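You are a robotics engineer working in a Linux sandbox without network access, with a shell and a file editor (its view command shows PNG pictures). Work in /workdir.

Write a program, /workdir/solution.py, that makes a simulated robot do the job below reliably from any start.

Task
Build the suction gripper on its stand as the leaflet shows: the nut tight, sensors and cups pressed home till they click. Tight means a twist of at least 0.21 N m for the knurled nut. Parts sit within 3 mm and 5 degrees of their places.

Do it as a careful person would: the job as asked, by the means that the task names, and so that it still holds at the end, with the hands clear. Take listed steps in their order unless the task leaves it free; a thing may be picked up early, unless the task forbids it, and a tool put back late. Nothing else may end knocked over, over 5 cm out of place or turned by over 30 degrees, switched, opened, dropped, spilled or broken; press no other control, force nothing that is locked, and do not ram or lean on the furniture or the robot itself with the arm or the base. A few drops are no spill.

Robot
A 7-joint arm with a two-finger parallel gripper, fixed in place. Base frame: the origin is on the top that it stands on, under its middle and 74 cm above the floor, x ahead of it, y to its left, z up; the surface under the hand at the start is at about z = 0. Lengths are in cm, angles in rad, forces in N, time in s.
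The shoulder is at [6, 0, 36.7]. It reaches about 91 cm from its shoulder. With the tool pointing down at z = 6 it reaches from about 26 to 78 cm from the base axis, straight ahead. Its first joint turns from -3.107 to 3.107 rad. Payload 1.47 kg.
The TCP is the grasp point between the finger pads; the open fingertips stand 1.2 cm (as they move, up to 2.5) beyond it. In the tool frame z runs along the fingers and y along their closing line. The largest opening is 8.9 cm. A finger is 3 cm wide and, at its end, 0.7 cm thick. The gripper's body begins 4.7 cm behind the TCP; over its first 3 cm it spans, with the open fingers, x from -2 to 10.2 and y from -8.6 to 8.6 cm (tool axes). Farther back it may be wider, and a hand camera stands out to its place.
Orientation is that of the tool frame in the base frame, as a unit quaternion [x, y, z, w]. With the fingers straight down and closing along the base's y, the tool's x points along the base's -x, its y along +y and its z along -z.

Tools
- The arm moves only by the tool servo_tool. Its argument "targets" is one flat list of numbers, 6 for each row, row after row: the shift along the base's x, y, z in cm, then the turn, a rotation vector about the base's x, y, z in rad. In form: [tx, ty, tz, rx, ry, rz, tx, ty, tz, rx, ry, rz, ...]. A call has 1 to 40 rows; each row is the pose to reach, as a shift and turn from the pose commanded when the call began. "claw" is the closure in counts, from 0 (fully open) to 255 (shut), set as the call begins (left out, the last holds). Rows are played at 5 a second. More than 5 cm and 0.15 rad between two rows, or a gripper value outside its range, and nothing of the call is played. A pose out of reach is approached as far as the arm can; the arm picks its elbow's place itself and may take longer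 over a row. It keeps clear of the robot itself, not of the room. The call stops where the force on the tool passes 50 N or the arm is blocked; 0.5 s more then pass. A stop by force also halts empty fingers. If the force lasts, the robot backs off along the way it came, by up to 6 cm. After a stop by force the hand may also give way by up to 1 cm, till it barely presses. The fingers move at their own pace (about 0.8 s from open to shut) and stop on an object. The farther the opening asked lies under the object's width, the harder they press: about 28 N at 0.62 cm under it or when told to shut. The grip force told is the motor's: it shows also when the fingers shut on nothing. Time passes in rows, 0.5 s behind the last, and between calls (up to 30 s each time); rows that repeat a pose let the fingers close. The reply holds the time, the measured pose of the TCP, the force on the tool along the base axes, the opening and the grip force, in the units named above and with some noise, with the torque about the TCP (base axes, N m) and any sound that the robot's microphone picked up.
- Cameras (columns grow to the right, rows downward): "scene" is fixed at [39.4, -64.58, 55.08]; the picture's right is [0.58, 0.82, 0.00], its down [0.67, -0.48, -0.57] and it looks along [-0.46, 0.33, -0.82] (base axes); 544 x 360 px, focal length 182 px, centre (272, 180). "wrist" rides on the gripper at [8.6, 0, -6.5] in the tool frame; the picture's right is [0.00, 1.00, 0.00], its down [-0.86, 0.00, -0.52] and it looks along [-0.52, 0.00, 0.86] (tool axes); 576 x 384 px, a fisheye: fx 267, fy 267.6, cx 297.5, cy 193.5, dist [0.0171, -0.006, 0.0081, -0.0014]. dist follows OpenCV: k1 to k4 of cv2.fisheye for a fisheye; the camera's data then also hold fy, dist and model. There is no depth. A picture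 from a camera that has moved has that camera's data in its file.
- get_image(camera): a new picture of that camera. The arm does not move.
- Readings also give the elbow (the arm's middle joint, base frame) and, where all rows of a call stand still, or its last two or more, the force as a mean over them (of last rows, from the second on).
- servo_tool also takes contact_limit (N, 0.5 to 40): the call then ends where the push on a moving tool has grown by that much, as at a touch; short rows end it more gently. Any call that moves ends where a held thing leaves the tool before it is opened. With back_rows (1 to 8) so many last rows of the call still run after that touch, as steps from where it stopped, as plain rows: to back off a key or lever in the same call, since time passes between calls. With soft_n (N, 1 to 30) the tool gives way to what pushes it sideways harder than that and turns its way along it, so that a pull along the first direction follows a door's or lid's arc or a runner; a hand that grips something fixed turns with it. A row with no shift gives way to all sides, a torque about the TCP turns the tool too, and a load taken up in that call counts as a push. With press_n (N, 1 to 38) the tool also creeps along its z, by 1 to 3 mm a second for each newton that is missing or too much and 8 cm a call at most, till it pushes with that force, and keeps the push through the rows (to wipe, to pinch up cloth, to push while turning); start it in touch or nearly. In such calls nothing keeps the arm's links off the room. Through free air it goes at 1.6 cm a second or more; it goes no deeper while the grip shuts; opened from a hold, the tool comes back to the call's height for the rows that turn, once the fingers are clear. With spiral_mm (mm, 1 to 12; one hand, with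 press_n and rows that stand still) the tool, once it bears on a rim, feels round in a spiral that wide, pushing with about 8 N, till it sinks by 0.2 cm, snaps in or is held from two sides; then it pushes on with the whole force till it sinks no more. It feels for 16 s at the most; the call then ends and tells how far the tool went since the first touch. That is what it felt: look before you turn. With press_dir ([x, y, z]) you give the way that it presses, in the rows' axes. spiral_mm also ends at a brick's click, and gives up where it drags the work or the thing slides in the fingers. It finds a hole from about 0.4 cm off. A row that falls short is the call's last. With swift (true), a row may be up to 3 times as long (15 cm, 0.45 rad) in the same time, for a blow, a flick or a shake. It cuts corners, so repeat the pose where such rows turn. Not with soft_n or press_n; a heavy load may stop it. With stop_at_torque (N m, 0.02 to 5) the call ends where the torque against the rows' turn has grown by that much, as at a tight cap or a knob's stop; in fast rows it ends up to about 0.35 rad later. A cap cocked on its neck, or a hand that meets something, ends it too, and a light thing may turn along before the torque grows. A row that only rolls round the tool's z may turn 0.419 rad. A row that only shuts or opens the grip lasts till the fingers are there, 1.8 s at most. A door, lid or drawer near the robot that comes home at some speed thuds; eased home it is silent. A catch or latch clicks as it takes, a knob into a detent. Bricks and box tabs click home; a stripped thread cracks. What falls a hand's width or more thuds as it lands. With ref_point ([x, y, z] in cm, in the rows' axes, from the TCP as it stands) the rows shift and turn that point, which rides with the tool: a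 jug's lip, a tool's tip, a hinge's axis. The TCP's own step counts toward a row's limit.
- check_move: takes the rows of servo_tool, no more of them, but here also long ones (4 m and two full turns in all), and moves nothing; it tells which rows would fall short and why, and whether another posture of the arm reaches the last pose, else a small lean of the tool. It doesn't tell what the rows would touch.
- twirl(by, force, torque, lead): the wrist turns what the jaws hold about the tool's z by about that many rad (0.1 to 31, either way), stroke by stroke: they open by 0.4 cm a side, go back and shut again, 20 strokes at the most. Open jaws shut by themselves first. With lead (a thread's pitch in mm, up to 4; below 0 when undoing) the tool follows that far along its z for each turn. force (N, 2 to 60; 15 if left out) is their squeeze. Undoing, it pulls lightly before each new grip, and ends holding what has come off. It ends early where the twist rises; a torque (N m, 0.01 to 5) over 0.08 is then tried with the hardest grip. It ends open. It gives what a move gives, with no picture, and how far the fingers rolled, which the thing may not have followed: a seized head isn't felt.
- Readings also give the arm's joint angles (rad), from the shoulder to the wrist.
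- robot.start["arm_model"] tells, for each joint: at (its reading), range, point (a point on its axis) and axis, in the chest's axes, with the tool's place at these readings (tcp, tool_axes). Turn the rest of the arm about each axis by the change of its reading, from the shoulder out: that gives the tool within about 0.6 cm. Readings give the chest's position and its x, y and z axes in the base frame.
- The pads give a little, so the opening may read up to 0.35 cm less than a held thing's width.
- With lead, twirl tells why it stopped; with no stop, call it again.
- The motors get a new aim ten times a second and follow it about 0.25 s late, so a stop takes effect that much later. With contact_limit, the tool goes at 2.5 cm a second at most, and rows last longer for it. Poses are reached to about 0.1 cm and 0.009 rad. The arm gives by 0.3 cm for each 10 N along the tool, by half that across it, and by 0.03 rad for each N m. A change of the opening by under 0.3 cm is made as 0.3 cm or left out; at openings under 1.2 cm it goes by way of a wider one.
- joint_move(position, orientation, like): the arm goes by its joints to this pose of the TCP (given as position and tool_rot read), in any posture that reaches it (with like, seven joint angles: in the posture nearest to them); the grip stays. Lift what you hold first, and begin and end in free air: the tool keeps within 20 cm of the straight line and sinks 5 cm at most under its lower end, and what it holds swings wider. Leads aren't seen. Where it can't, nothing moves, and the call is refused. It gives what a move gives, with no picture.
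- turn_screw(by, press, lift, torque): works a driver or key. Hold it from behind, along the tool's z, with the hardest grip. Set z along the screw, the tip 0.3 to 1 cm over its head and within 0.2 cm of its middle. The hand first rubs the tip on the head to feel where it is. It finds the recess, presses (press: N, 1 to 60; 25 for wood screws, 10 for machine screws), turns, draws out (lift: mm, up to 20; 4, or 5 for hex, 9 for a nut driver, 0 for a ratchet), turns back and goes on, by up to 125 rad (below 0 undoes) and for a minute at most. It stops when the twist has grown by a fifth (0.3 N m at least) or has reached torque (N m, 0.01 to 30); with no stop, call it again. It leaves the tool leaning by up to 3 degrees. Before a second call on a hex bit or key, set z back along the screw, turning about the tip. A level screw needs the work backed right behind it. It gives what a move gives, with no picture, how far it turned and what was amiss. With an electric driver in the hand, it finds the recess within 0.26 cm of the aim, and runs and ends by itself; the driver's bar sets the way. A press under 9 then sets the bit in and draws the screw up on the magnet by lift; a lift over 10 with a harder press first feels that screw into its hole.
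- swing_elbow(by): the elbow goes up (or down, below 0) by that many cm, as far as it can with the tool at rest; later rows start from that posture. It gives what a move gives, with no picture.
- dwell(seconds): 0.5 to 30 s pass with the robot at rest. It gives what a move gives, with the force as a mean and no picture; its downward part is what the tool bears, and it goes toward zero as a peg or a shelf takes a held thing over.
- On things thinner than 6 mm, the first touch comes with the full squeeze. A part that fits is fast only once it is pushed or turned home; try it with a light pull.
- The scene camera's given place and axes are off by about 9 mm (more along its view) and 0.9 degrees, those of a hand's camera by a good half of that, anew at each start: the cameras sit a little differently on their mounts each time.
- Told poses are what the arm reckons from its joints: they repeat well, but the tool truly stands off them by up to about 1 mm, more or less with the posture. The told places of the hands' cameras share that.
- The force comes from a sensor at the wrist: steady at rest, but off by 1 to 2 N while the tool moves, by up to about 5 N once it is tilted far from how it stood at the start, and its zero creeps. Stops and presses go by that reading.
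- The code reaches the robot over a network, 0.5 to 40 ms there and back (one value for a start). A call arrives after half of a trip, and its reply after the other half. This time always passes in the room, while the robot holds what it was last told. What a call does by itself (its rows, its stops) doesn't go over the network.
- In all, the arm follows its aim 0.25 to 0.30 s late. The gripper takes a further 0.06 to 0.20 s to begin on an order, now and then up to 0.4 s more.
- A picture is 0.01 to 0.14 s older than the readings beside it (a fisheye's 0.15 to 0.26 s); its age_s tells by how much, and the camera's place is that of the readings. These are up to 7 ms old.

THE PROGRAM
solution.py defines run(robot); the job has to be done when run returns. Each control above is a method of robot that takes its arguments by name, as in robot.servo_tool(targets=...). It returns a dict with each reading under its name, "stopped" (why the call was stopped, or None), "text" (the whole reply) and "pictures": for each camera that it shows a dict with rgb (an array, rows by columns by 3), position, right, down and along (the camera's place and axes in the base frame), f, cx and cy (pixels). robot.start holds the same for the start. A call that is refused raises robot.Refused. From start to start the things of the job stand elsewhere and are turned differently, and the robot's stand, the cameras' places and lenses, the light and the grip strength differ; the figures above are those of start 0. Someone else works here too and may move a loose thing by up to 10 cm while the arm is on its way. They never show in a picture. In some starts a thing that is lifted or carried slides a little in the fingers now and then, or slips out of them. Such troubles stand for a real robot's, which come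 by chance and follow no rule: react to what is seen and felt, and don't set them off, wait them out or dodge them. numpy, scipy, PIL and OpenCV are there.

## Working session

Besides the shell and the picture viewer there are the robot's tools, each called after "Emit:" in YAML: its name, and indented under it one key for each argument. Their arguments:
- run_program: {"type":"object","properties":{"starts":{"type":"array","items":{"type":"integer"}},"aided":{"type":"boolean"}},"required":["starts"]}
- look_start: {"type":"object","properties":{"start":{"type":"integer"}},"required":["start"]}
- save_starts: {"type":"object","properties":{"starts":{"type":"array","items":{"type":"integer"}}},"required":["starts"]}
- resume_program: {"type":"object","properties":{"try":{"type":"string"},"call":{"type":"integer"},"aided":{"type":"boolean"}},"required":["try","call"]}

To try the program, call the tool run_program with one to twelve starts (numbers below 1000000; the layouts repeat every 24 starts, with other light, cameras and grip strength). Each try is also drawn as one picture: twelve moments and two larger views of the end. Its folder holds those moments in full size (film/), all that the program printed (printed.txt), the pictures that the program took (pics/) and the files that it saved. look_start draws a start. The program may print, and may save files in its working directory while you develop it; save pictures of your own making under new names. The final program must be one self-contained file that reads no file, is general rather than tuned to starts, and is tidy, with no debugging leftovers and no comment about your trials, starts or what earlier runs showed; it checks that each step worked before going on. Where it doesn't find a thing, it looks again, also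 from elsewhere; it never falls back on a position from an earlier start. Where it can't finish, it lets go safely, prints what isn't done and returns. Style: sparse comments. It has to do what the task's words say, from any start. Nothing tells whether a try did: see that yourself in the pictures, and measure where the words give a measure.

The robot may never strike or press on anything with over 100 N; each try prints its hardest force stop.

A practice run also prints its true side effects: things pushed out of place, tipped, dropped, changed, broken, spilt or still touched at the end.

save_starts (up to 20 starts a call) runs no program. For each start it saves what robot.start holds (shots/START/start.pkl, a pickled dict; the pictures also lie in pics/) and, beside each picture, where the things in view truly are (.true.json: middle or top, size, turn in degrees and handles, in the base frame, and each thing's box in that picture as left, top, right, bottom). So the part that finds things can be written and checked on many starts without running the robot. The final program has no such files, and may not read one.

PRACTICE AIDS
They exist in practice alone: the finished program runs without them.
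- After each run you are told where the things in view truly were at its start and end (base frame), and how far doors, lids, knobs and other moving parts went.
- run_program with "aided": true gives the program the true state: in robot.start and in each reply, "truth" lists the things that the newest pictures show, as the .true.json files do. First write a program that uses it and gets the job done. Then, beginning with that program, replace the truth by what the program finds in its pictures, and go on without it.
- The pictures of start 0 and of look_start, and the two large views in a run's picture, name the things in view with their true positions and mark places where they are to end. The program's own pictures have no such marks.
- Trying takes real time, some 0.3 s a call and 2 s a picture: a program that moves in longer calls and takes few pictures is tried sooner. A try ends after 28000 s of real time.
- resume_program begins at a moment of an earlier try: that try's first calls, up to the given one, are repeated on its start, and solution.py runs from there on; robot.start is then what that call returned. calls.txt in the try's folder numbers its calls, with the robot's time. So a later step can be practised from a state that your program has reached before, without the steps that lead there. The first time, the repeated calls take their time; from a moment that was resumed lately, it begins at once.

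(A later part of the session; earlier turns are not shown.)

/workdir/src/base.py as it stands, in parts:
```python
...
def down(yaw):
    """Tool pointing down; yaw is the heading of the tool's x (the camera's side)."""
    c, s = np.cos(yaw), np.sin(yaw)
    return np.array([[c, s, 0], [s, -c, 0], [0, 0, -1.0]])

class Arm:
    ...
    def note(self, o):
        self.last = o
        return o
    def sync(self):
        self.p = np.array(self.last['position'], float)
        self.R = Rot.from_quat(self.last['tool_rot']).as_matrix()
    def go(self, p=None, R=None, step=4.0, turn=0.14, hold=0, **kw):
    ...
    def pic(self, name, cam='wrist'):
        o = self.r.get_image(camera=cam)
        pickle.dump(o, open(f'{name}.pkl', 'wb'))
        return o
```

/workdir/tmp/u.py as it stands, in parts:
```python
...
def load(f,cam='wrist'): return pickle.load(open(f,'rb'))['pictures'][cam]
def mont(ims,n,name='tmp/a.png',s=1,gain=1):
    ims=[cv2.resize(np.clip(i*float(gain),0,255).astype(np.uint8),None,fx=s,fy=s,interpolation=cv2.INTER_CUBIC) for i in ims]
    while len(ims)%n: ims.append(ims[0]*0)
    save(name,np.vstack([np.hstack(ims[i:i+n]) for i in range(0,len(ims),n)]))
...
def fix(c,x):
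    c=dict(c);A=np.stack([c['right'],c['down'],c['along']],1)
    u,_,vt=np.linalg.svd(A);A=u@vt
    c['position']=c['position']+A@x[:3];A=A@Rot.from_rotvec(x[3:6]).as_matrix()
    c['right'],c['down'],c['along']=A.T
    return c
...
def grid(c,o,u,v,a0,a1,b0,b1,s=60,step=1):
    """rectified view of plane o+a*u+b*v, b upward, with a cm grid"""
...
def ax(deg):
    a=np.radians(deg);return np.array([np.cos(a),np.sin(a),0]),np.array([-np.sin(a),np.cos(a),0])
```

View /workdir/tmp/a.png

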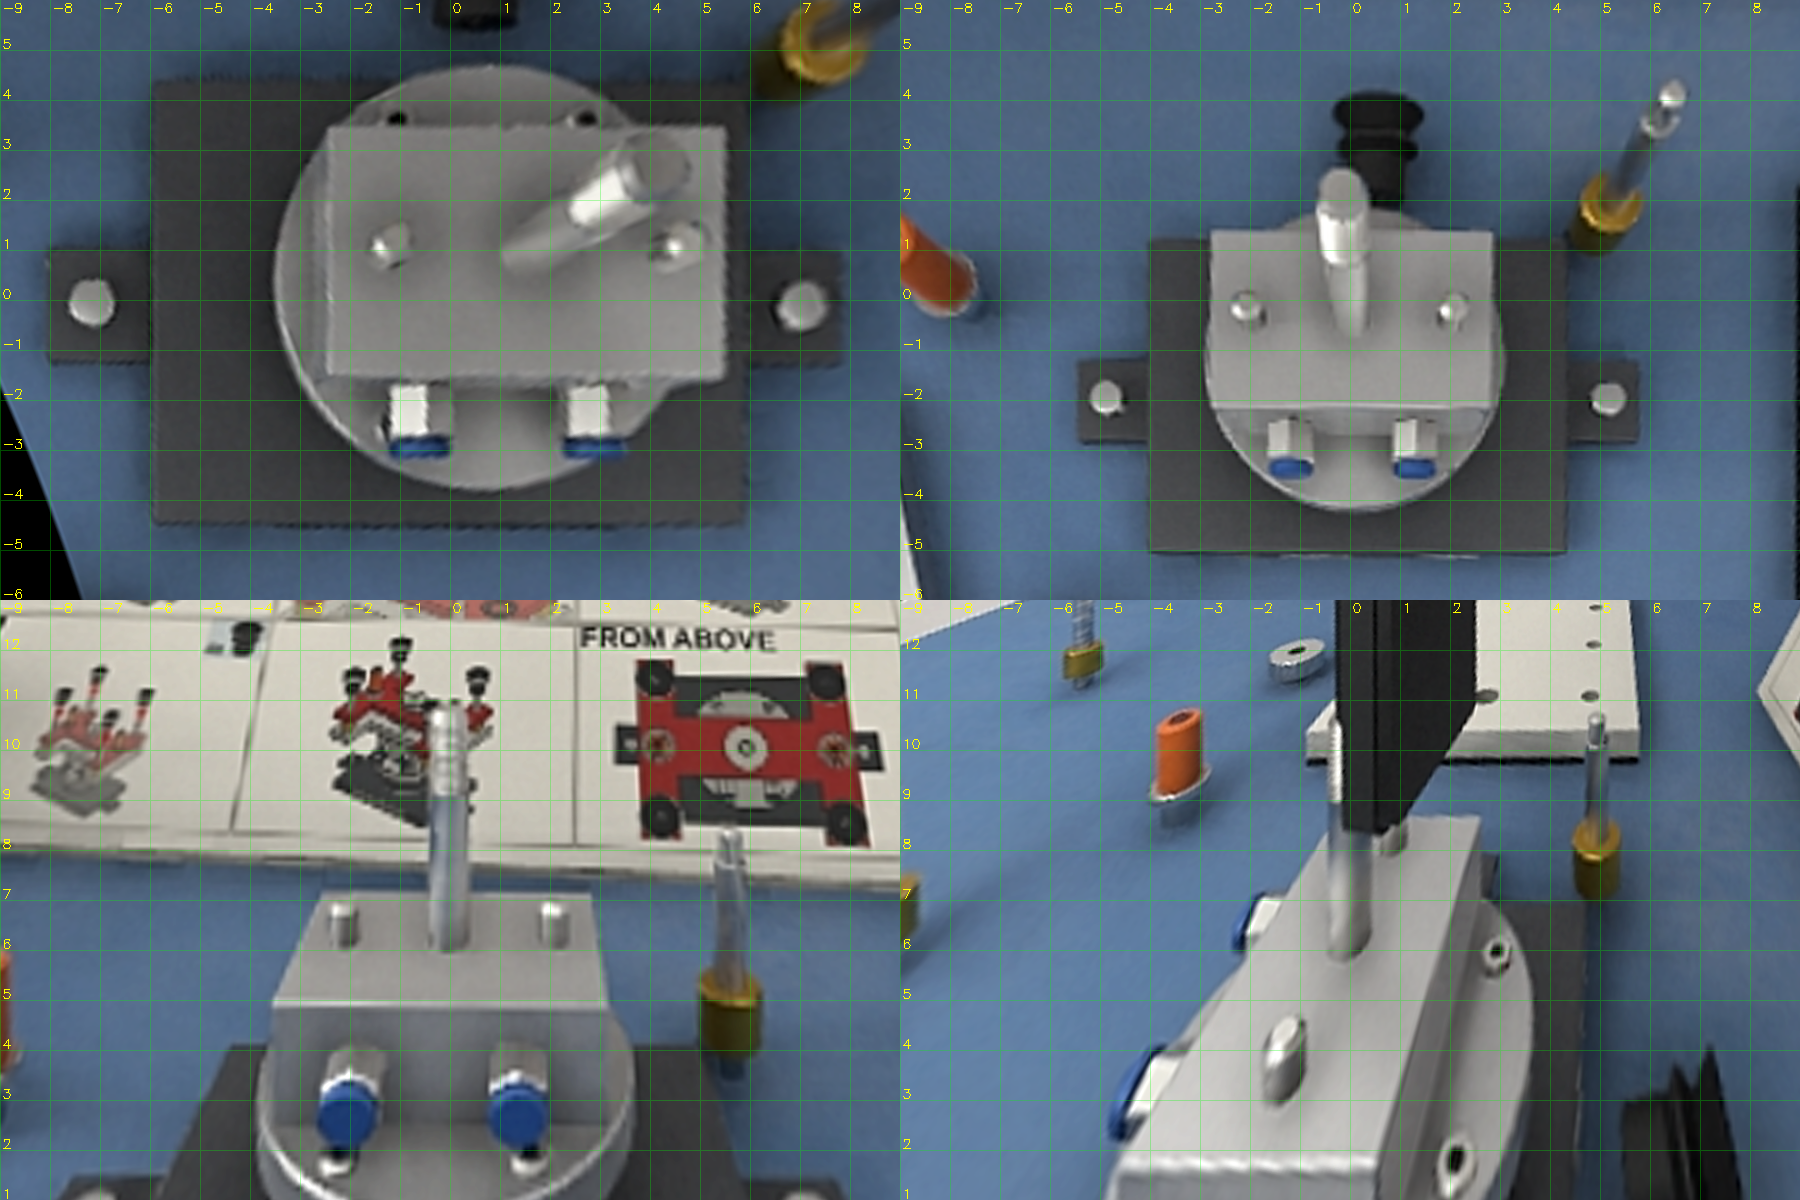

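```bash
cd /workdir; cat > tmp/t.py <<'E'
import sys; sys.path.insert(0,'tmp')
from u import *
D='runs/008_start7';x=np.load(D+'/cal.npy');L=lambda n,D=D:fix(load(f'{D}/{n}.pkl'),x)
z=np.array([0,0,1.])
def side(c,p):
    p=np.array([*p,0]);d=p-c['position'];u=np.cross(d,z);u/=np.linalg.norm(u)
    print(np.degrees(np.arctan2(np.hypot(*d[:2]),-d[2])))
    return grid(c,p,u,z,-2,2,-1,7.2,105,.5)
ims=[side(L('stem1'),[55,19.8]),side(L('cup1'),[55,19.8]),side(L('sensor1'),[55.6,26.8]),side(L('cup1'),[45.7,16.2]),side(L('stem1'),[63.5,32.8])]
mont(ims,5,gain=1.5)
E
python3 tmp/t.py
```

```text
45.13963003267746
65.01568197877985
52.14699025329508
55.390631557645584
66.42083191765285
```

View /workdir/tmp/a.png

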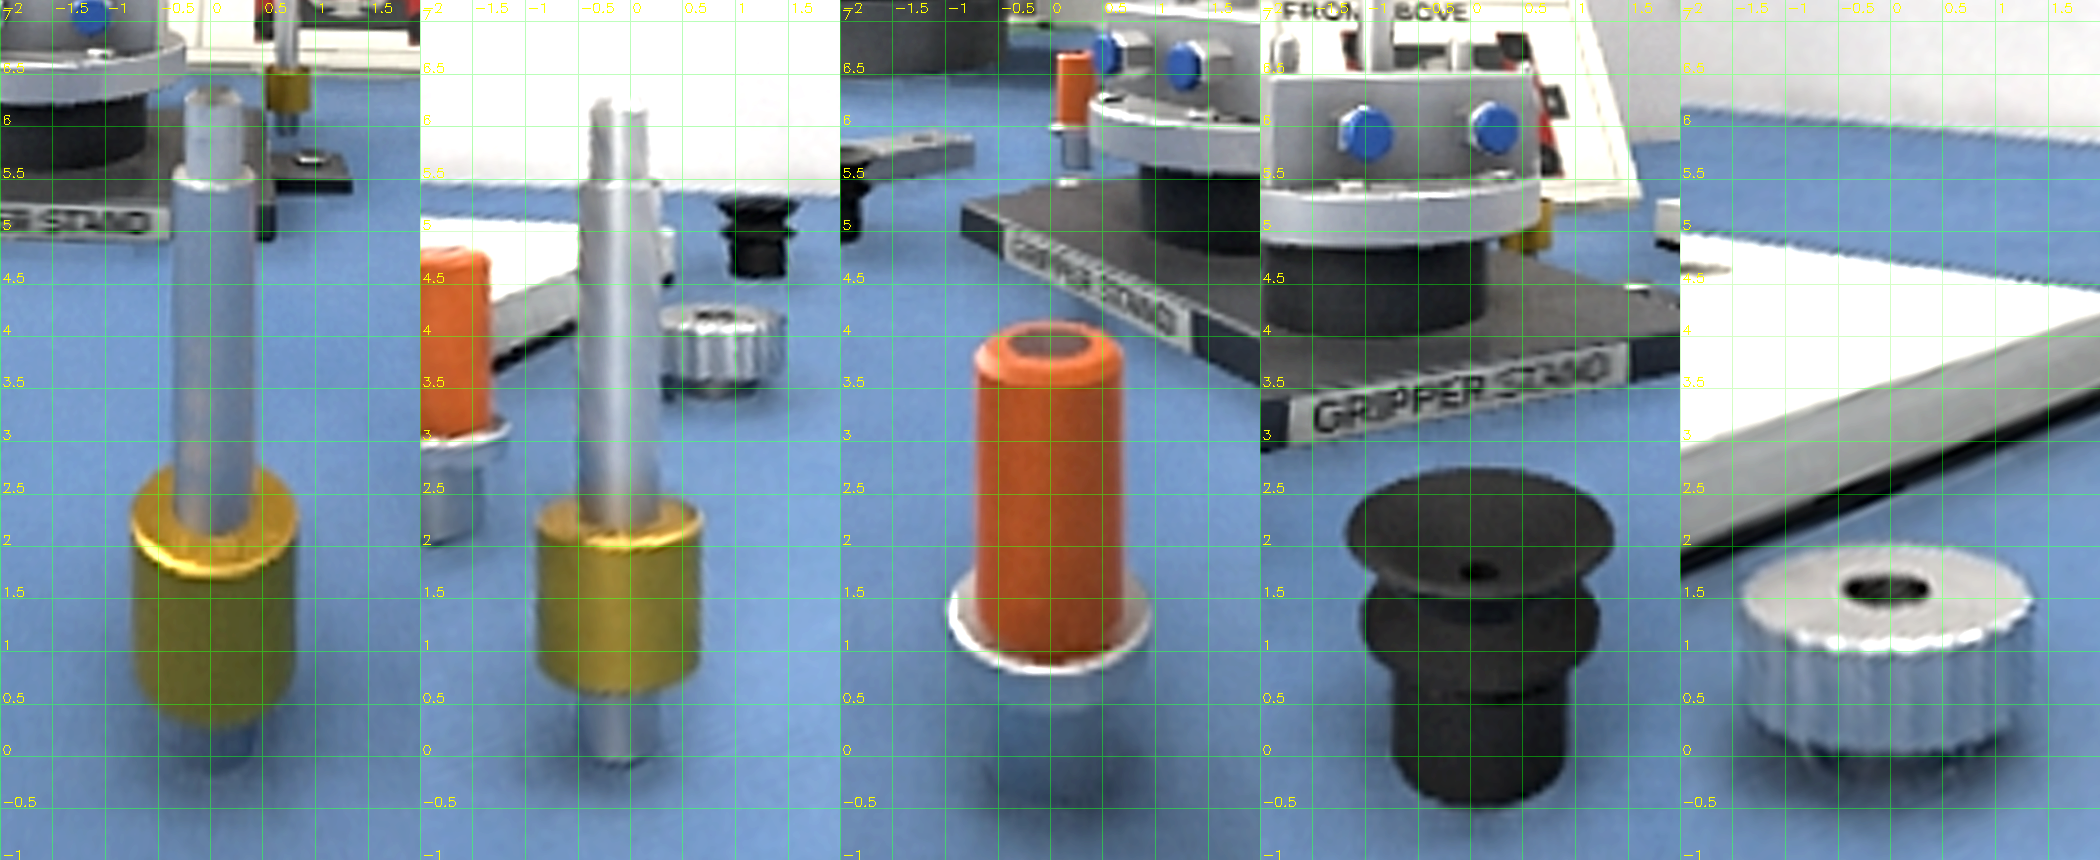

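```bash
cd /workdir; cat > src/exp1.py <<'E'
def run(robot):
    a = Arm(robot)
    c = robot.start['pictures']['scene']
    print({k: v for k, v in c.items() if k != 'rgb'})
    cp = np.array(c['position']); al = np.array(c['along']); h = np.arctan2(al[1], al[0])
    p = cp + 21*np.array([np.cos(h), np.sin(h), 0]); p[2] = 40
    o = robot.joint_move(position=list(p), orientation=list(Rot.from_matrix(down(h)).as_quat()), like=[0.6,0,0,2,0,1.1,2.5]); a.note(o); a.sync(); print(o['text'])
    for i, w in enumerate([0, 100, 160, 215, 255]):
        o = a.go(p, down(h), hold=6, claw=w); print(w, o['width'], o['grasp_force'])
        a.pic(f'f{i}', 'scene'); a.pic(f'w{i}')
    s = np.sign(o['joint angles'][6])
    for i in range(1, 5):
        o = a.go(p, down(h + s*i*np.pi/4), hold=3); print(o['joint angles'])
        a.pic(f's{i}', 'scene')
    for w in list(range(255, 0, -15)) + list(range(0, 256, 15)):
        o = a.go(hold=3, claw=w); print(w, o['width'], o['grasp_force'], end='; ')
    o = robot.joint_move(position=[36, 0, 20], orientation=list(Rot.from_matrix(down(0)).as_quat()), like=[0,0,0,2,0,1.1,0]); a.note(o); a.sync()
    for yaw in (0, 1.5, 3):
      for tilt in (0, .2, .4):
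        for x in (28, 26, 24, 22, 20):
            R = Rot.from_rotvec([0, tilt, 0]).as_matrix() @ down(yaw)
            w = Rot.from_matrix(R @ a.R.T).as_rotvec()
            o = robot.check_move(targets=[0, 0, -8, *w, x-36, 0, -17.3, *w])
            print(yaw, tilt, x, {k: v for k, v in o.items() if k not in ('truth', 'pictures')})
E
cat src/base.py src/exp1.py > solution.py
```

```text
(no output)
```

Emit:
run_program:
  starts: [9]
  aided: true

```text
start 9: the program crashed; ended at 0 s after 1 calls; force stops 0; side effects: none; picture: runs/009_start9/film.png
truly, at the start (base frame, cm): carrier frame middle [13.3, 30.3, 1.2], turned 3.0 degrees; guide frame middle [-7.3, 28.5, 0.5], turned 31.0 degrees; cup stem middle [33.5, 34.9, 3.2], turned -99.0 degrees; cup stem middle [26.7, 37.6, 3.2], turned 49.0 degrees; cup stem middle [37.2, 20.4, 3.2], turned 57.0 degrees; cup stem middle [41.7, 32.0, 3.2], turned 140.0 degrees; suction cup middle [50.6, 11.7, 1.1], turned 148.0 degrees; suction cup middle [43.0, 25.8, 1.1], turned -141.0 degrees; suction cup middle [41.4, 12.4, 1.1], turned -76.0 degrees; suction cup middle [70.8, 33.4, 1.1], turned -78.0 degrees; board sensor middle [62.4, 13.4, 2.0], turned 152.0 degrees; board sensor middle [58.7, 41.7, 2.0], turned -99.0 degrees; knurled nut middle [63.5, 29.8, 2.4], turned -13.0 degrees; leaflet middle [34.2, 52.5, 13.3], turned 1.0 degrees
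truly, at the end (base frame, cm): carrier frame middle [13.3, 30.3, 1.2], turned 3.0 degrees; guide frame middle [-7.3, 28.5, 0.5], turned 31.0 degrees; cup stem middle [33.5, 34.9, 3.2], turned -99.0 degrees; cup stem middle [26.7, 37.6, 3.2], turned 49.0 degrees; cup stem middle [37.2, 20.4, 3.2], turned 57.0 degrees; cup stem middle [41.7, 32.0, 3.2], turned 140.0 degrees; suction cup middle [50.6, 11.7, 1.1], turned 148.0 degrees; suction cup middle [43.0, 25.8, 1.1], turned -141.0 degrees; suction cup middle [41.4, 12.4, 1.1], turned -76.0 degrees; suction cup middle [70.8, 33.4, 1.1], turned -78.0 degrees; board sensor middle [62.4, 13.4, 2.0], turned 152.0 degrees; board sensor middle [58.7, 41.7, 2.0], turned -99.0 degrees; knurled nut middle [63.5, 29.8, 2.4], turned -13.0 degrees; leaflet middle [34.2, 52.5, 13.3], turned 1.0 degrees
{'position': array([39.6 , 49.56, 55.  ]), 'right': array([-0.7444,  0.6677,  0.    ]), 'down': array([ 0.592 ,  0.66  , -0.4625]), 'along': array([-0.3088, -0.3443, -0.8866]), 'f': 203.1, 'cx': 272.0, 'cy': 180.0, 'age_s': 0.136}
Traceback (most recent call last):
  File "solution.py", line 52, in run
    o = robot.joint_move(position=list(p), orientation=list(Rot.from_matrix(down(h)).as_quat()), like=[0.6,0,0,2,0,1.1,2.5]); a.note(o); a.sync(); print(o['text'])
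Refused: it found no way there; nothing moved
```

```bash
cd /workdir; python3 - <<'E'
s=open('src/exp1.py').read()
s=s.replace("""    o = robot.joint_move(position=list(p), orientation=list(Rot.from_matrix(down(h)).as_quat()), like=[0.6,0,0,2,0,1.1,2.5]); a.note(o); a.sync(); print(o['text'])
""","""    p[2] = 36
    print(a.go(p, down(np.pi*.6))['text'])
    h = h + np.pi
""").replace("h + s*i*np.pi/4","h - i*np.pi/4")
s=s.replace("""    o = robot.joint_move(position=[36, 0, 20], orientation=list(Rot.from_matrix(down(0)).as_quat()), like=[0,0,0,2,0,1.1,0]); a.note(o); a.sync()
""","""    a.go([36, 20, 30], down(0)); a.go([36, 0, 20], hold=2); a.pic('plate0'); a.go([30, 25, 25], down(.7), hold=2); a.pic('plate1'); a.go([5, 36, 30], down(1.57), hold=2); a.pic('plate2'); a.go([30, 25, 25], down(.7)); a.go([36, 0, 20], down(0), hold=2)
""").replace("for tilt in (0, .2, .4)","for tilt in (0, .25)")
open('src/exp1.py','w').write(s)
E
cat src/base.py src/exp1.py > solution.py
```

```text
(no output)
```

Emit:
run_program:
  starts: [9]
  aided: true

```text
start 9: the program ran to its end; ended at 95 s after 98 calls; force stops 0; side effects: none; picture: runs/010_start9/film.png
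truly, at the start (base frame, cm): carrier frame middle [13.3, 30.3, 1.2], turned 3.0 degrees; guide frame middle [-7.3, 28.5, 0.5], turned 31.0 degrees; cup stem middle [33.5, 34.9, 3.2], turned -99.0 degrees; cup stem middle [26.7, 37.6, 3.2], turned 49.0 degrees; cup stem middle [37.2, 20.4, 3.2], turned 57.0 degrees; cup stem middle [41.7, 32.0, 3.2], turned 140.0 degrees; suction cup middle [50.6, 11.7, 1.1], turned 148.0 degrees; suction cup middle [43.0, 25.8, 1.1], turned -141.0 degrees; suction cup middle [41.4, 12.4, 1.1], turned -76.0 degrees; suction cup middle [70.8, 33.4, 1.1], turned -78.0 degrees; board sensor middle [62.4, 13.4, 2.0], turned 152.0 degrees; board sensor middle [58.7, 41.7, 2.0], turned -99.0 degrees; knurled nut middle [63.5, 29.8, 2.4], turned -13.0 degrees; leaflet middle [34.2, 52.5, 13.3], turned 1.0 degrees
truly, at the end (base frame, cm): carrier frame middle [13.3, 30.3, 1.2], turned 3.0 degrees; guide frame middle [-7.3, 28.5, 0.5], turned 31.0 degrees; cup stem middle [33.5, 34.9, 3.2], turned -99.0 degrees; cup stem middle [26.7, 37.6, 3.2], turned 49.0 degrees; cup stem middle [37.2, 20.4, 3.2], turned 57.0 degrees; cup stem middle [41.7, 32.0, 3.2], turned 140.0 degrees; suction cup middle [50.6, 11.7, 1.1], turned 148.0 degrees; suction cup middle [43.0, 25.8, 1.1], turned -141.0 degrees; suction cup middle [41.4, 12.4, 1.1], turned -76.0 degrees; suction cup middle [70.8, 33.4, 1.1], turned -78.0 degrees; board sensor middle [62.4, 13.4, 2.0], turned 152.0 degrees; board sensor middle [58.7, 41.7, 2.0], turned -99.0 degrees; knurled nut middle [63.5, 29.8, 2.4], turned -13.0 degrees; parts holder middle [56.0, 25.5, 0.8], turned 0.0 degrees
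about the base axes)", 'would fall short': "row 2 (row 2: the arm would meet the robot's body; short by 1.7 cm and 0.0 rad; no clear posture reaches the last pose from here; it does with the tool turned by [-0.157, 0.209, 0.0] rad about the base axes)"}
3 0 22 {'stopped': None, 'text': "would fall short: row 2 (row 2: the arm would meet the robot's body; short by 4.1 cm and 0.0 rad; no clear posture reaches the last pose from here; it does with the tool turned by [-0.314, 0.419, 0.0] rad about the base axes)", 'would fall short': "row 2 (row 2: the arm would meet the robot's body; short by 4.1 cm and 0.0 rad; no clear posture reaches the last pose from here; it does with the tool turned by [-0.314, 0.419, 0.0] rad about the base axes)"}
3 0 20 {'stopped': None, 'text': "would fall short: row 2 (row 2: the arm would meet the robot's body; short by 6.1 cm and 0.0 rad; no clear posture reaches the last pose from here; it does with the tool turned by [0.07, 0.524, 0.0] rad about the base axes)", 'would fall short': "row 2 (row 2: the arm would meet the robot's body; short by 6.1 cm and 0.0 rad; no clear posture reaches the last pose from here; it does with the tool turned by [0.07, 0.524, 0.0] rad about the base axes)"}
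3 0.25 28 {'stopped': None, 'text': 'every row is in reach', 'every row is in reach': ''}
3 0.25 26 {'stopped': None, 'text': 'every row is in reach', 'every row is in reach': ''}
3 0.25 24 {'stopped': None, 'text': 'every row is in reach', 'every row is in reach': ''}
3 0.25 22 {'stopped': None, 'text': "would fall short: row 2 (row 2: the arm would meet the robot's body; short by 1.1 cm and 0.0 rad; no clear posture reaches the last pose from here; it does with the tool turned by [-0.157, 0.209, 0.035] rad about the base axes)", 'would fall short': "row 2 (row 2: the arm would meet the robot's body; short by 1.1 cm and 0.0 rad; no clear posture reaches the last pose from here; it does with the tool turned by [-0.157, 0.209, 0.035] rad about the base axes)"}
3 0.25 20 {'stopped': None, 'text': "would fall short: row 2 (row 2: the arm would meet the robot's body; short by 3.0 cm and 0.0 rad; no clear posture reaches the last pose from here; it does with the tool turned by [0.035, 0.262, 0.0] rad about the base axes)", 'would fall short': "row 2 (row 2: the arm would meet the robot's body; short by 3.0 cm and 0.0 rad; no clear posture reaches the last pose from here; it does with the tool turned by [0.035, 0.262, 0.0] rad about the base axes)"}
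```

```bash
cd /workdir; cut -c1-2000 runs/010_start9/printed.txt | sed "s/'would fall short':.*//; s/{'stopped': None, 'text'://; s/no clear posture reaches the last pose from here/NCP/" | head -60; python3 -c "
import sys; sys.path.insert(0,'tmp')
from u import *
D='runs/010_start9/'
mont([cv2.resize(load(D+f'{n}.pkl','scene')['rgb'],(576,384)) for n in 'f0 f2 f4 s1 s2 s4'.split()]+[load(D+f'{n}.pkl')['rgb'] for n in 'w1 w3 w4 plate0 plate1 plate2'.split()],3)
"
```

```text
{'position': array([39.6 , 49.56, 55.  ]), 'right': array([-0.7444,  0.6677,  0.    ]), 'down': array([ 0.592 ,  0.66  , -0.4625]), 'along': array([-0.3088, -0.3443, -0.8866]), 'f': 203.1, 'cx': 272.0, 'cy': 180.0, 'age_s': 0.136}
t: 2.4
position: [25.62, 33.86, 36.01]
tool_rot: [0.588, 0.809, 0.0, -0.001]
ft_force: [0.2, 0.2, 0.2]
torque: [-0.03, 0.02, 0.01]
width: 8.88
grasp_force: 0.1
joint angles: [1.058, -0.281, -0.014, 2.236, 0.0, 1.189, -0.84]
elbow: [4.49, -2.7, 66.3]
joints allow a turn about the tool's z of: [4.014, -2.269]
chest position: [0.01, 0.0, 36.69]
chest axes: [[1.0, 0.0, 0.0], [0.0, 1.0, 0.0], [0.0, 0.0, 1.0]]
0 8.88 0.0
100 5.4 0.0
160 3.28 0.1
215 1.4 0.1
255 0.0 16.9
[0.852, -0.288, 0.176, 2.238, 0.054, 1.187, 0.937]
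[0.735, -0.295, 0.281, 2.238, 0.089, 1.19, 1.702]
[0.663, -0.298, 0.346, 2.231, 0.105, 1.197, 2.478]
[0.101, -0.433, 0.819, 2.225, 0.333, 1.241, 3.058]
255 0.0 17.0; 240 0.6 0.1; 225 1.08 0.0; 210 1.6 0.0; 195 2.08 0.1; 180 2.6 0.1; 165 3.08 0.0; 150 3.68 0.0; 135 4.2 0.1; 120 4.72 0.1; 105 5.2 0.1; 90 5.72 0.1; 75 6.32 0.0; 60 6.8 0.1; 45 7.32 0.0; 30 7.8 0.1; 15 8.4 0.1; 0 8.88 0.0; 15 8.4 0.1; 30 7.88 0.1; 45 7.28 0.2; 60 6.8 0.1; 75 6.28 0.1; 90 5.8 0.1; 105 5.2 0.1; 120 4.68 0.1; 135 4.16 0.1; 150 3.68 0.1; 165 3.16 0.0; 180 2.56 0.0; 195 2.08 0.1; 210 1.56 0.1; 225 1.08 0.0; 240 0.56 0.1; 255 0.0 17.1; 0 0 28  'every row is in reach', 'every row is in reach': ''}
0 0 26  'every row is in reach', 'every row is in reach': ''}
0 0 24  'every row is in reach', 'every row is in reach': ''}
0 0 22  'every row is in reach', 'every row is in reach': ''}
0 0 20  'every row is in reach', 'every row is in reach': ''}
0 0.25 28  'every row is in reach', 'every row is in reach': ''}
0 0.25 26  'every row is in reach', 'every row is in reach': ''}
0 0.25 24  'every row is in reach', 'every row is in reach': ''}
0 0.25 22  'every row is in reach', 'every row is in reach': ''}
0 0.25 20  'every row is in reach', 'every row is in reach': ''}
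1.5 0 28  'every row is in reach', 'every row is in reach': ''}
1.5 0 26  'every row is in reach', 'every row is in reach': ''}
1.5 0 24  'every row is in reach', 'every row is in reach': ''}
1.5 0 22  'every row is in reach', 'every row is in reach': ''}
1.5 0 20  'every row is in reach', 'every row is in reach': ''}
1.5 0.25 28  'every row is in reach', 'every row is in reach': ''}
1.5 0.25 26  'every row is in reach', 'every row is in reach': ''}
1.5 0.25 24  'every row is in reach', 'every row is in reach': ''}
1.5 0.25 22  'every row is in reach', 'every row is in reach': ''}
1.5 0.25 20  'every row is in reach', 'every row is in reach': ''}
3 0 28  'every row is in reach', 'every row is in reach': ''}
3 0 26  'every row is in reach', 'every row is in reach': ''}
3 0 24  "would fall short: row 2 (row 2: the arm would meet the robot's body; short by 1.7 cm and 0.0 rad; NCP; it does with the tool turned by [-0.157, 0.209, 0.0] rad about the base axes)", 
3 0 22  "would fall short: row 2 (row 2: the arm would meet the robot's body; short by 4.1 cm and 0.0 rad; NCP; it does with the tool turned by [-0.314, 0.419, 0.0] rad about the base axes)", 
3 0 20  "would fall short: row 2 (row 2: the arm would meet the robot's body; short by 6.1 cm and 0.0 rad; NCP; it does with the tool turned by [0.07, 0.524, 0.0] rad about the base axes)", 
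3 0.25 28  'every row is in reach', 'every row is in reach': ''}
3 0.25 26  'every row is in reach', 'every row is in reach': ''}
3 0.25 24  'every row is in reach', 'every row is in reach': ''}
3 0.25 22  "would fall short: row 2 (row 2: the arm would meet the robot's body; short by 1.1 cm and 0.0 rad; NCP; it does with the tool turned by [-0.157, 0.209, 0.035] rad about the base axes)", 
3 0.25 20  "would fall short: row 2 (row 2: the arm would meet the robot's body; short by 3.0 cm and 0.0 rad; NCP; it does with the tool turned by [0.035, 0.262, 0.0] rad about the base axes)", 
```

View /workdir/tmp/a.png

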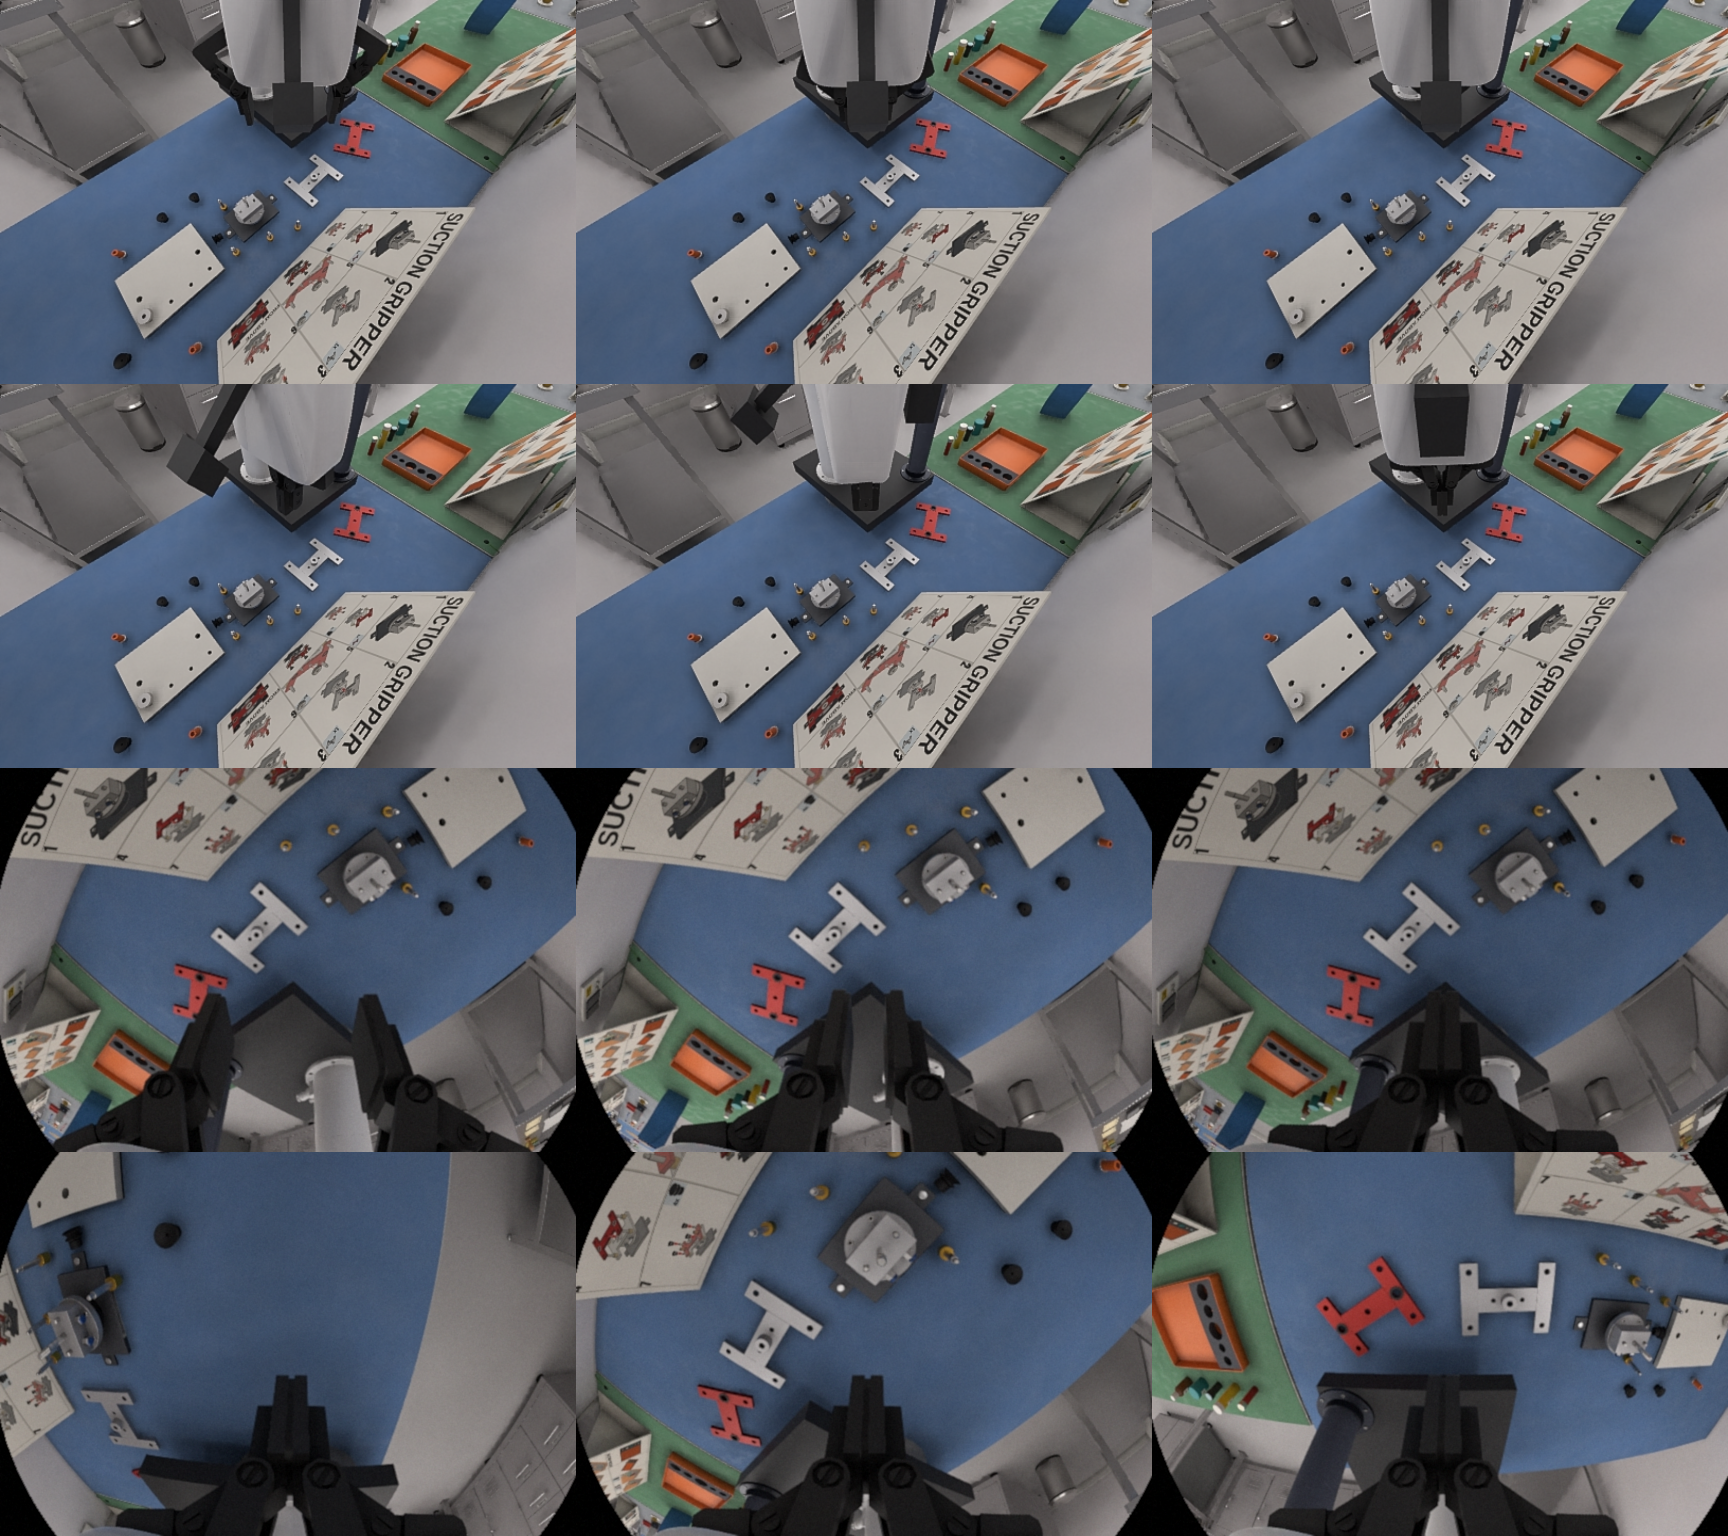

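```bash
cd /workdir; python3 tmp/ba.py runs/010_start9; cat > tmp/t.py <<'E'
import sys; sys.path.insert(0,'tmp')
from u import *
D='runs/010_start9';x=np.load(D+'/cal.npy');L=lambda n,D=D:fix(load(f'{D}/{n}.pkl'),x)
def tool(n):
    o=pickle.load(open(f'{D}/{n}.pkl','rb'));return np.array(o['position']),Rot.from_quat(o['tool_rot']).as_matrix()
ims=[]
p,R=tool('s2');ims.append(grid(load(f'{D}/s2.pkl','scene'),p,R[:,0],-R[:,2],-7,13,-4,16,30))
p,R=tool('f0');ims.append(grid(load(f'{D}/f0.pkl','scene'),p,R[:,1],-R[:,2],-10,10,-4,16,30))
ims.append(grid(L('plate2'),[0,0,10],*ax(0),-25,20,-20,25,600/45,5))
for n in ('w1','w3','w4'):
    p,R=tool(n);ims.append(grid(L(n),p+R[:,0]*1.5,R[:,1],-R[:,2],-5,5,-3.5,6.5,60))
mont(ims,3,gain=1.8)
E
python3 tmp/t.py
```

```text
Traceback (most recent call last):
  File "/workdir/tmp/ba.py", line 4, in <module>
    fs=sorted(glob.glob(D+'/*.pkl'));cs=[load(f) for f in fs]
                                         ~~~~^^^
  File "/workdir/tmp/u.py", line 16, in load
    def load(f,cam='wrist'): return pickle.load(open(f,'rb'))['pictures'][cam]
                                    ~~~~~~~~~~~~~~~~~~~~~~~~~~~~~~~~~~~~~^^^^^
KeyError: 'wrist'
Traceback (most recent call last):
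  File "/workdir/tmp/t.py", line 3, in <module>
    D='runs/010_start9';x=np.load(D+'/cal.npy');L=lambda n,D=D:fix(load(f'{D}/{n}.pkl'),x)
                          ~~~~~~~^^^^^^^^^^^^^^
FileNotFoundError: [Errno 2] No such file or directory: 'runs/010_start9/cal.npy'
```

View /workdir/tmp/a.png

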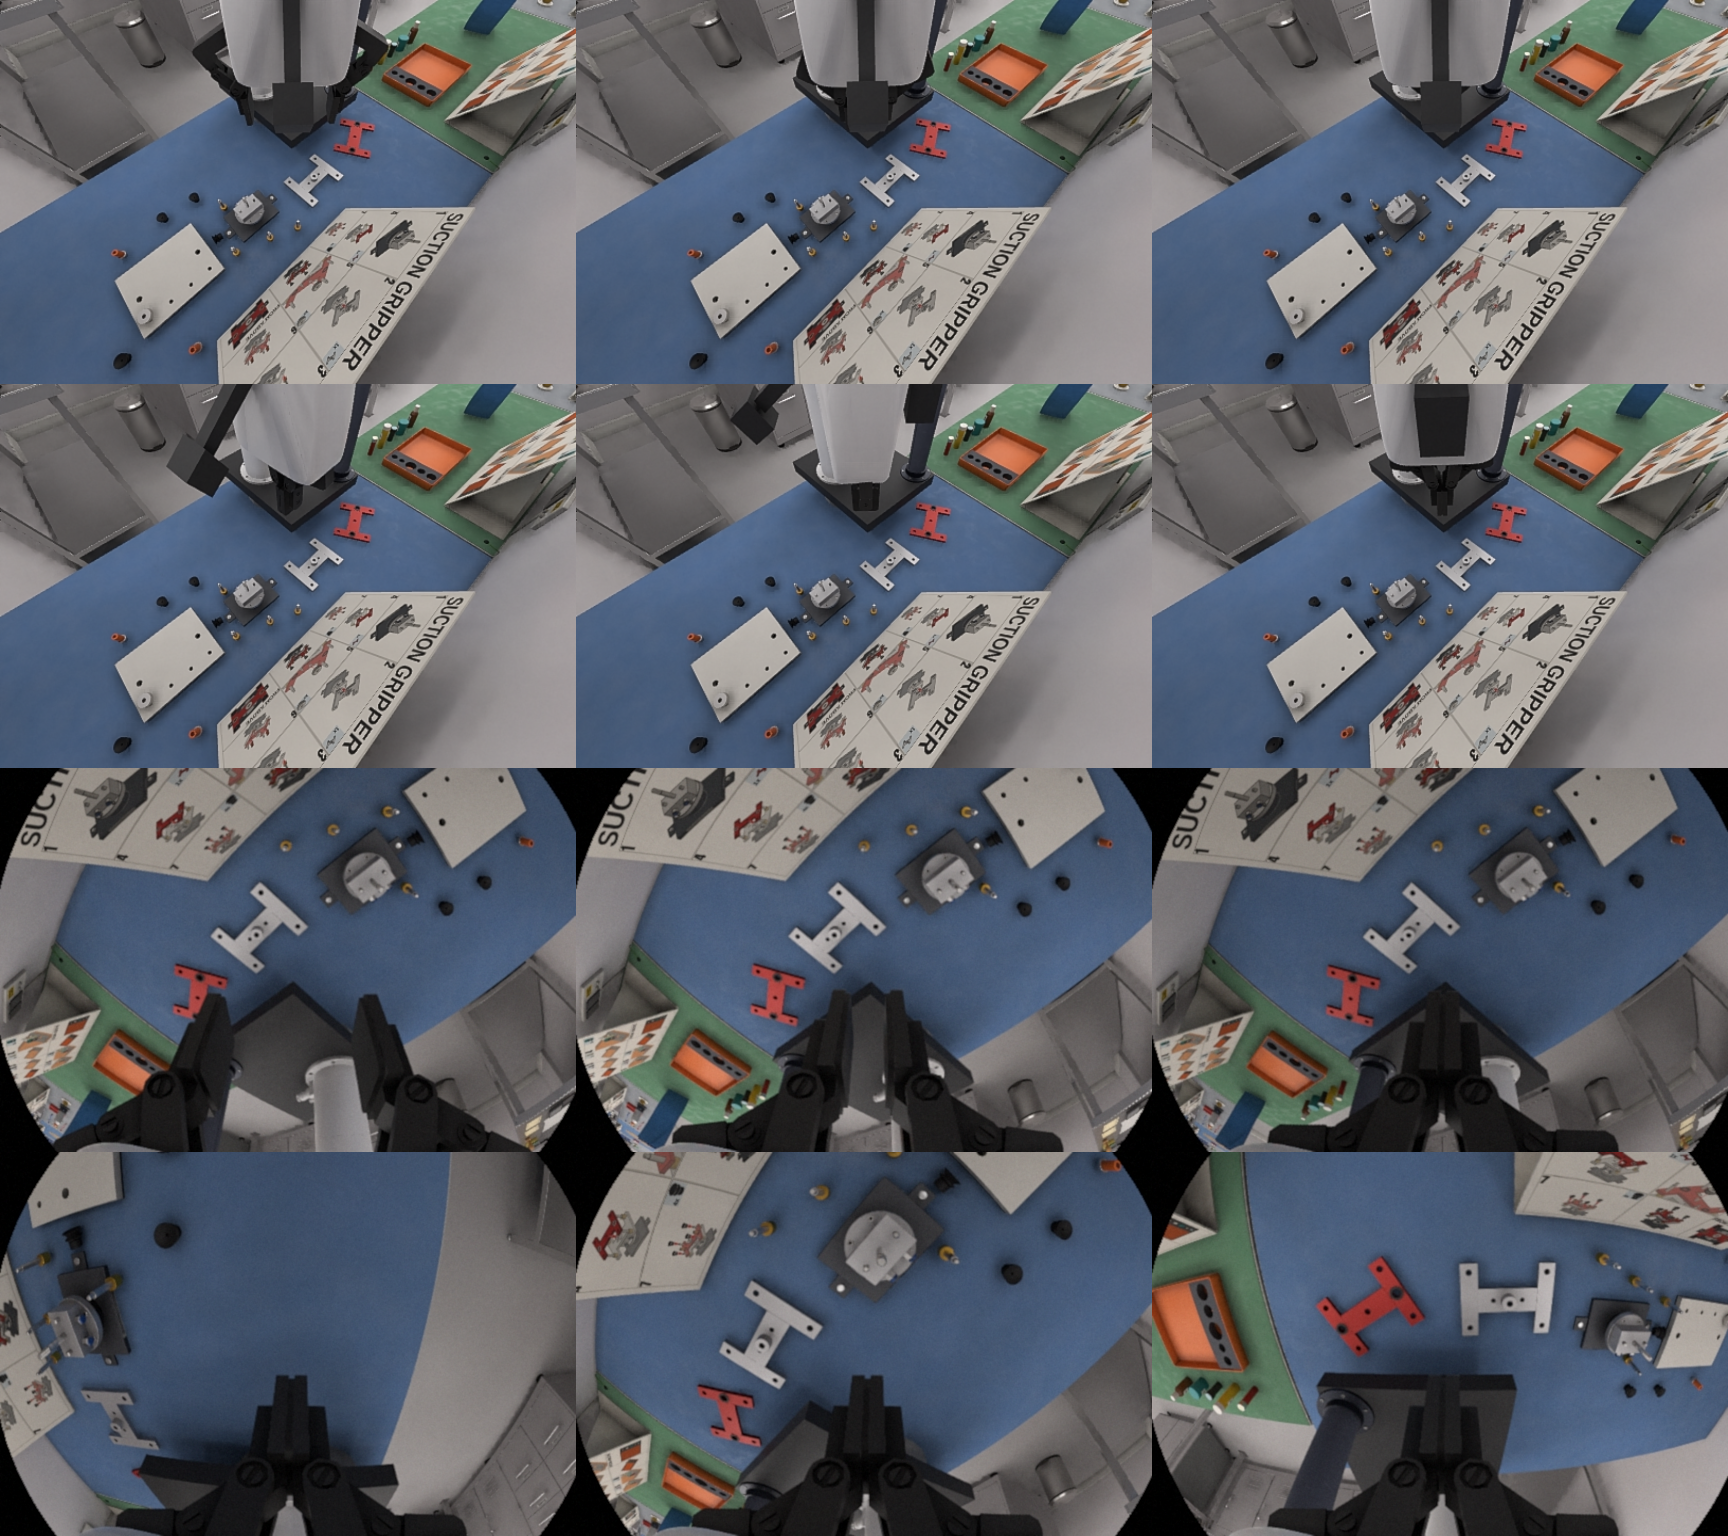

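```bash
cd /workdir; sed -i "s/fs=sorted(glob.glob(D+'\/\*.pkl'));/fs=[f for f in sorted(glob.glob(D+'\/*.pkl')) if 'wrist' in pickle.load(open(f,'rb'))['pictures'] and f[-6:-4] not in ('w1','w2','w3','w4')];/" tmp/ba.py; python3 tmp/ba.py runs/010_start9 && python3 tmp/t.py
```

```text
4 98
[  3.1429   9.0156 -11.9095   0.0562  -0.0268   0.1107] 0.46358374258214297 0.6350992156242607
[ 1.52170e+00  5.21421e+01 -8.67619e+01  3.10000e-03 -1.24000e-02
  5.18000e-02] 0.33085016549156077 0.6350992156242607
[ 1.101400e+00  6.273240e+01 -1.048937e+02 -8.900000e-03 -7.400000e-03
  4.040000e-02] 0.3160903736175969 0.6350992156242607
[ 4.445e+01 -4.000e-02  2.642e+01] [-1.3e-03 -1.0e+00  2.0e-04] 297.5 193.5 267.0 267.6 [ 0.0171 -0.006   0.0081 -0.0014]Traceback (most recent call last):
  File "/workdir/tmp/t.py", line 7, in <module>
    p,R=tool('s2');ims.append(grid(load(f'{D}/s2.pkl','scene'),p,R[:,0],-R[:,2],-7,13,-4,16,30))
        ~~~~^^^^^^
  File "/workdir/tmp/t.py", line 5, in tool
    o=pickle.load(open(f'{D}/{n}.pkl','rb'));return np.array(o['position']),Rot.from_quat(o['tool_rot']).as_matrix()
                                                             ~^^^^^^^^^^^^
KeyError: 'position'
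```

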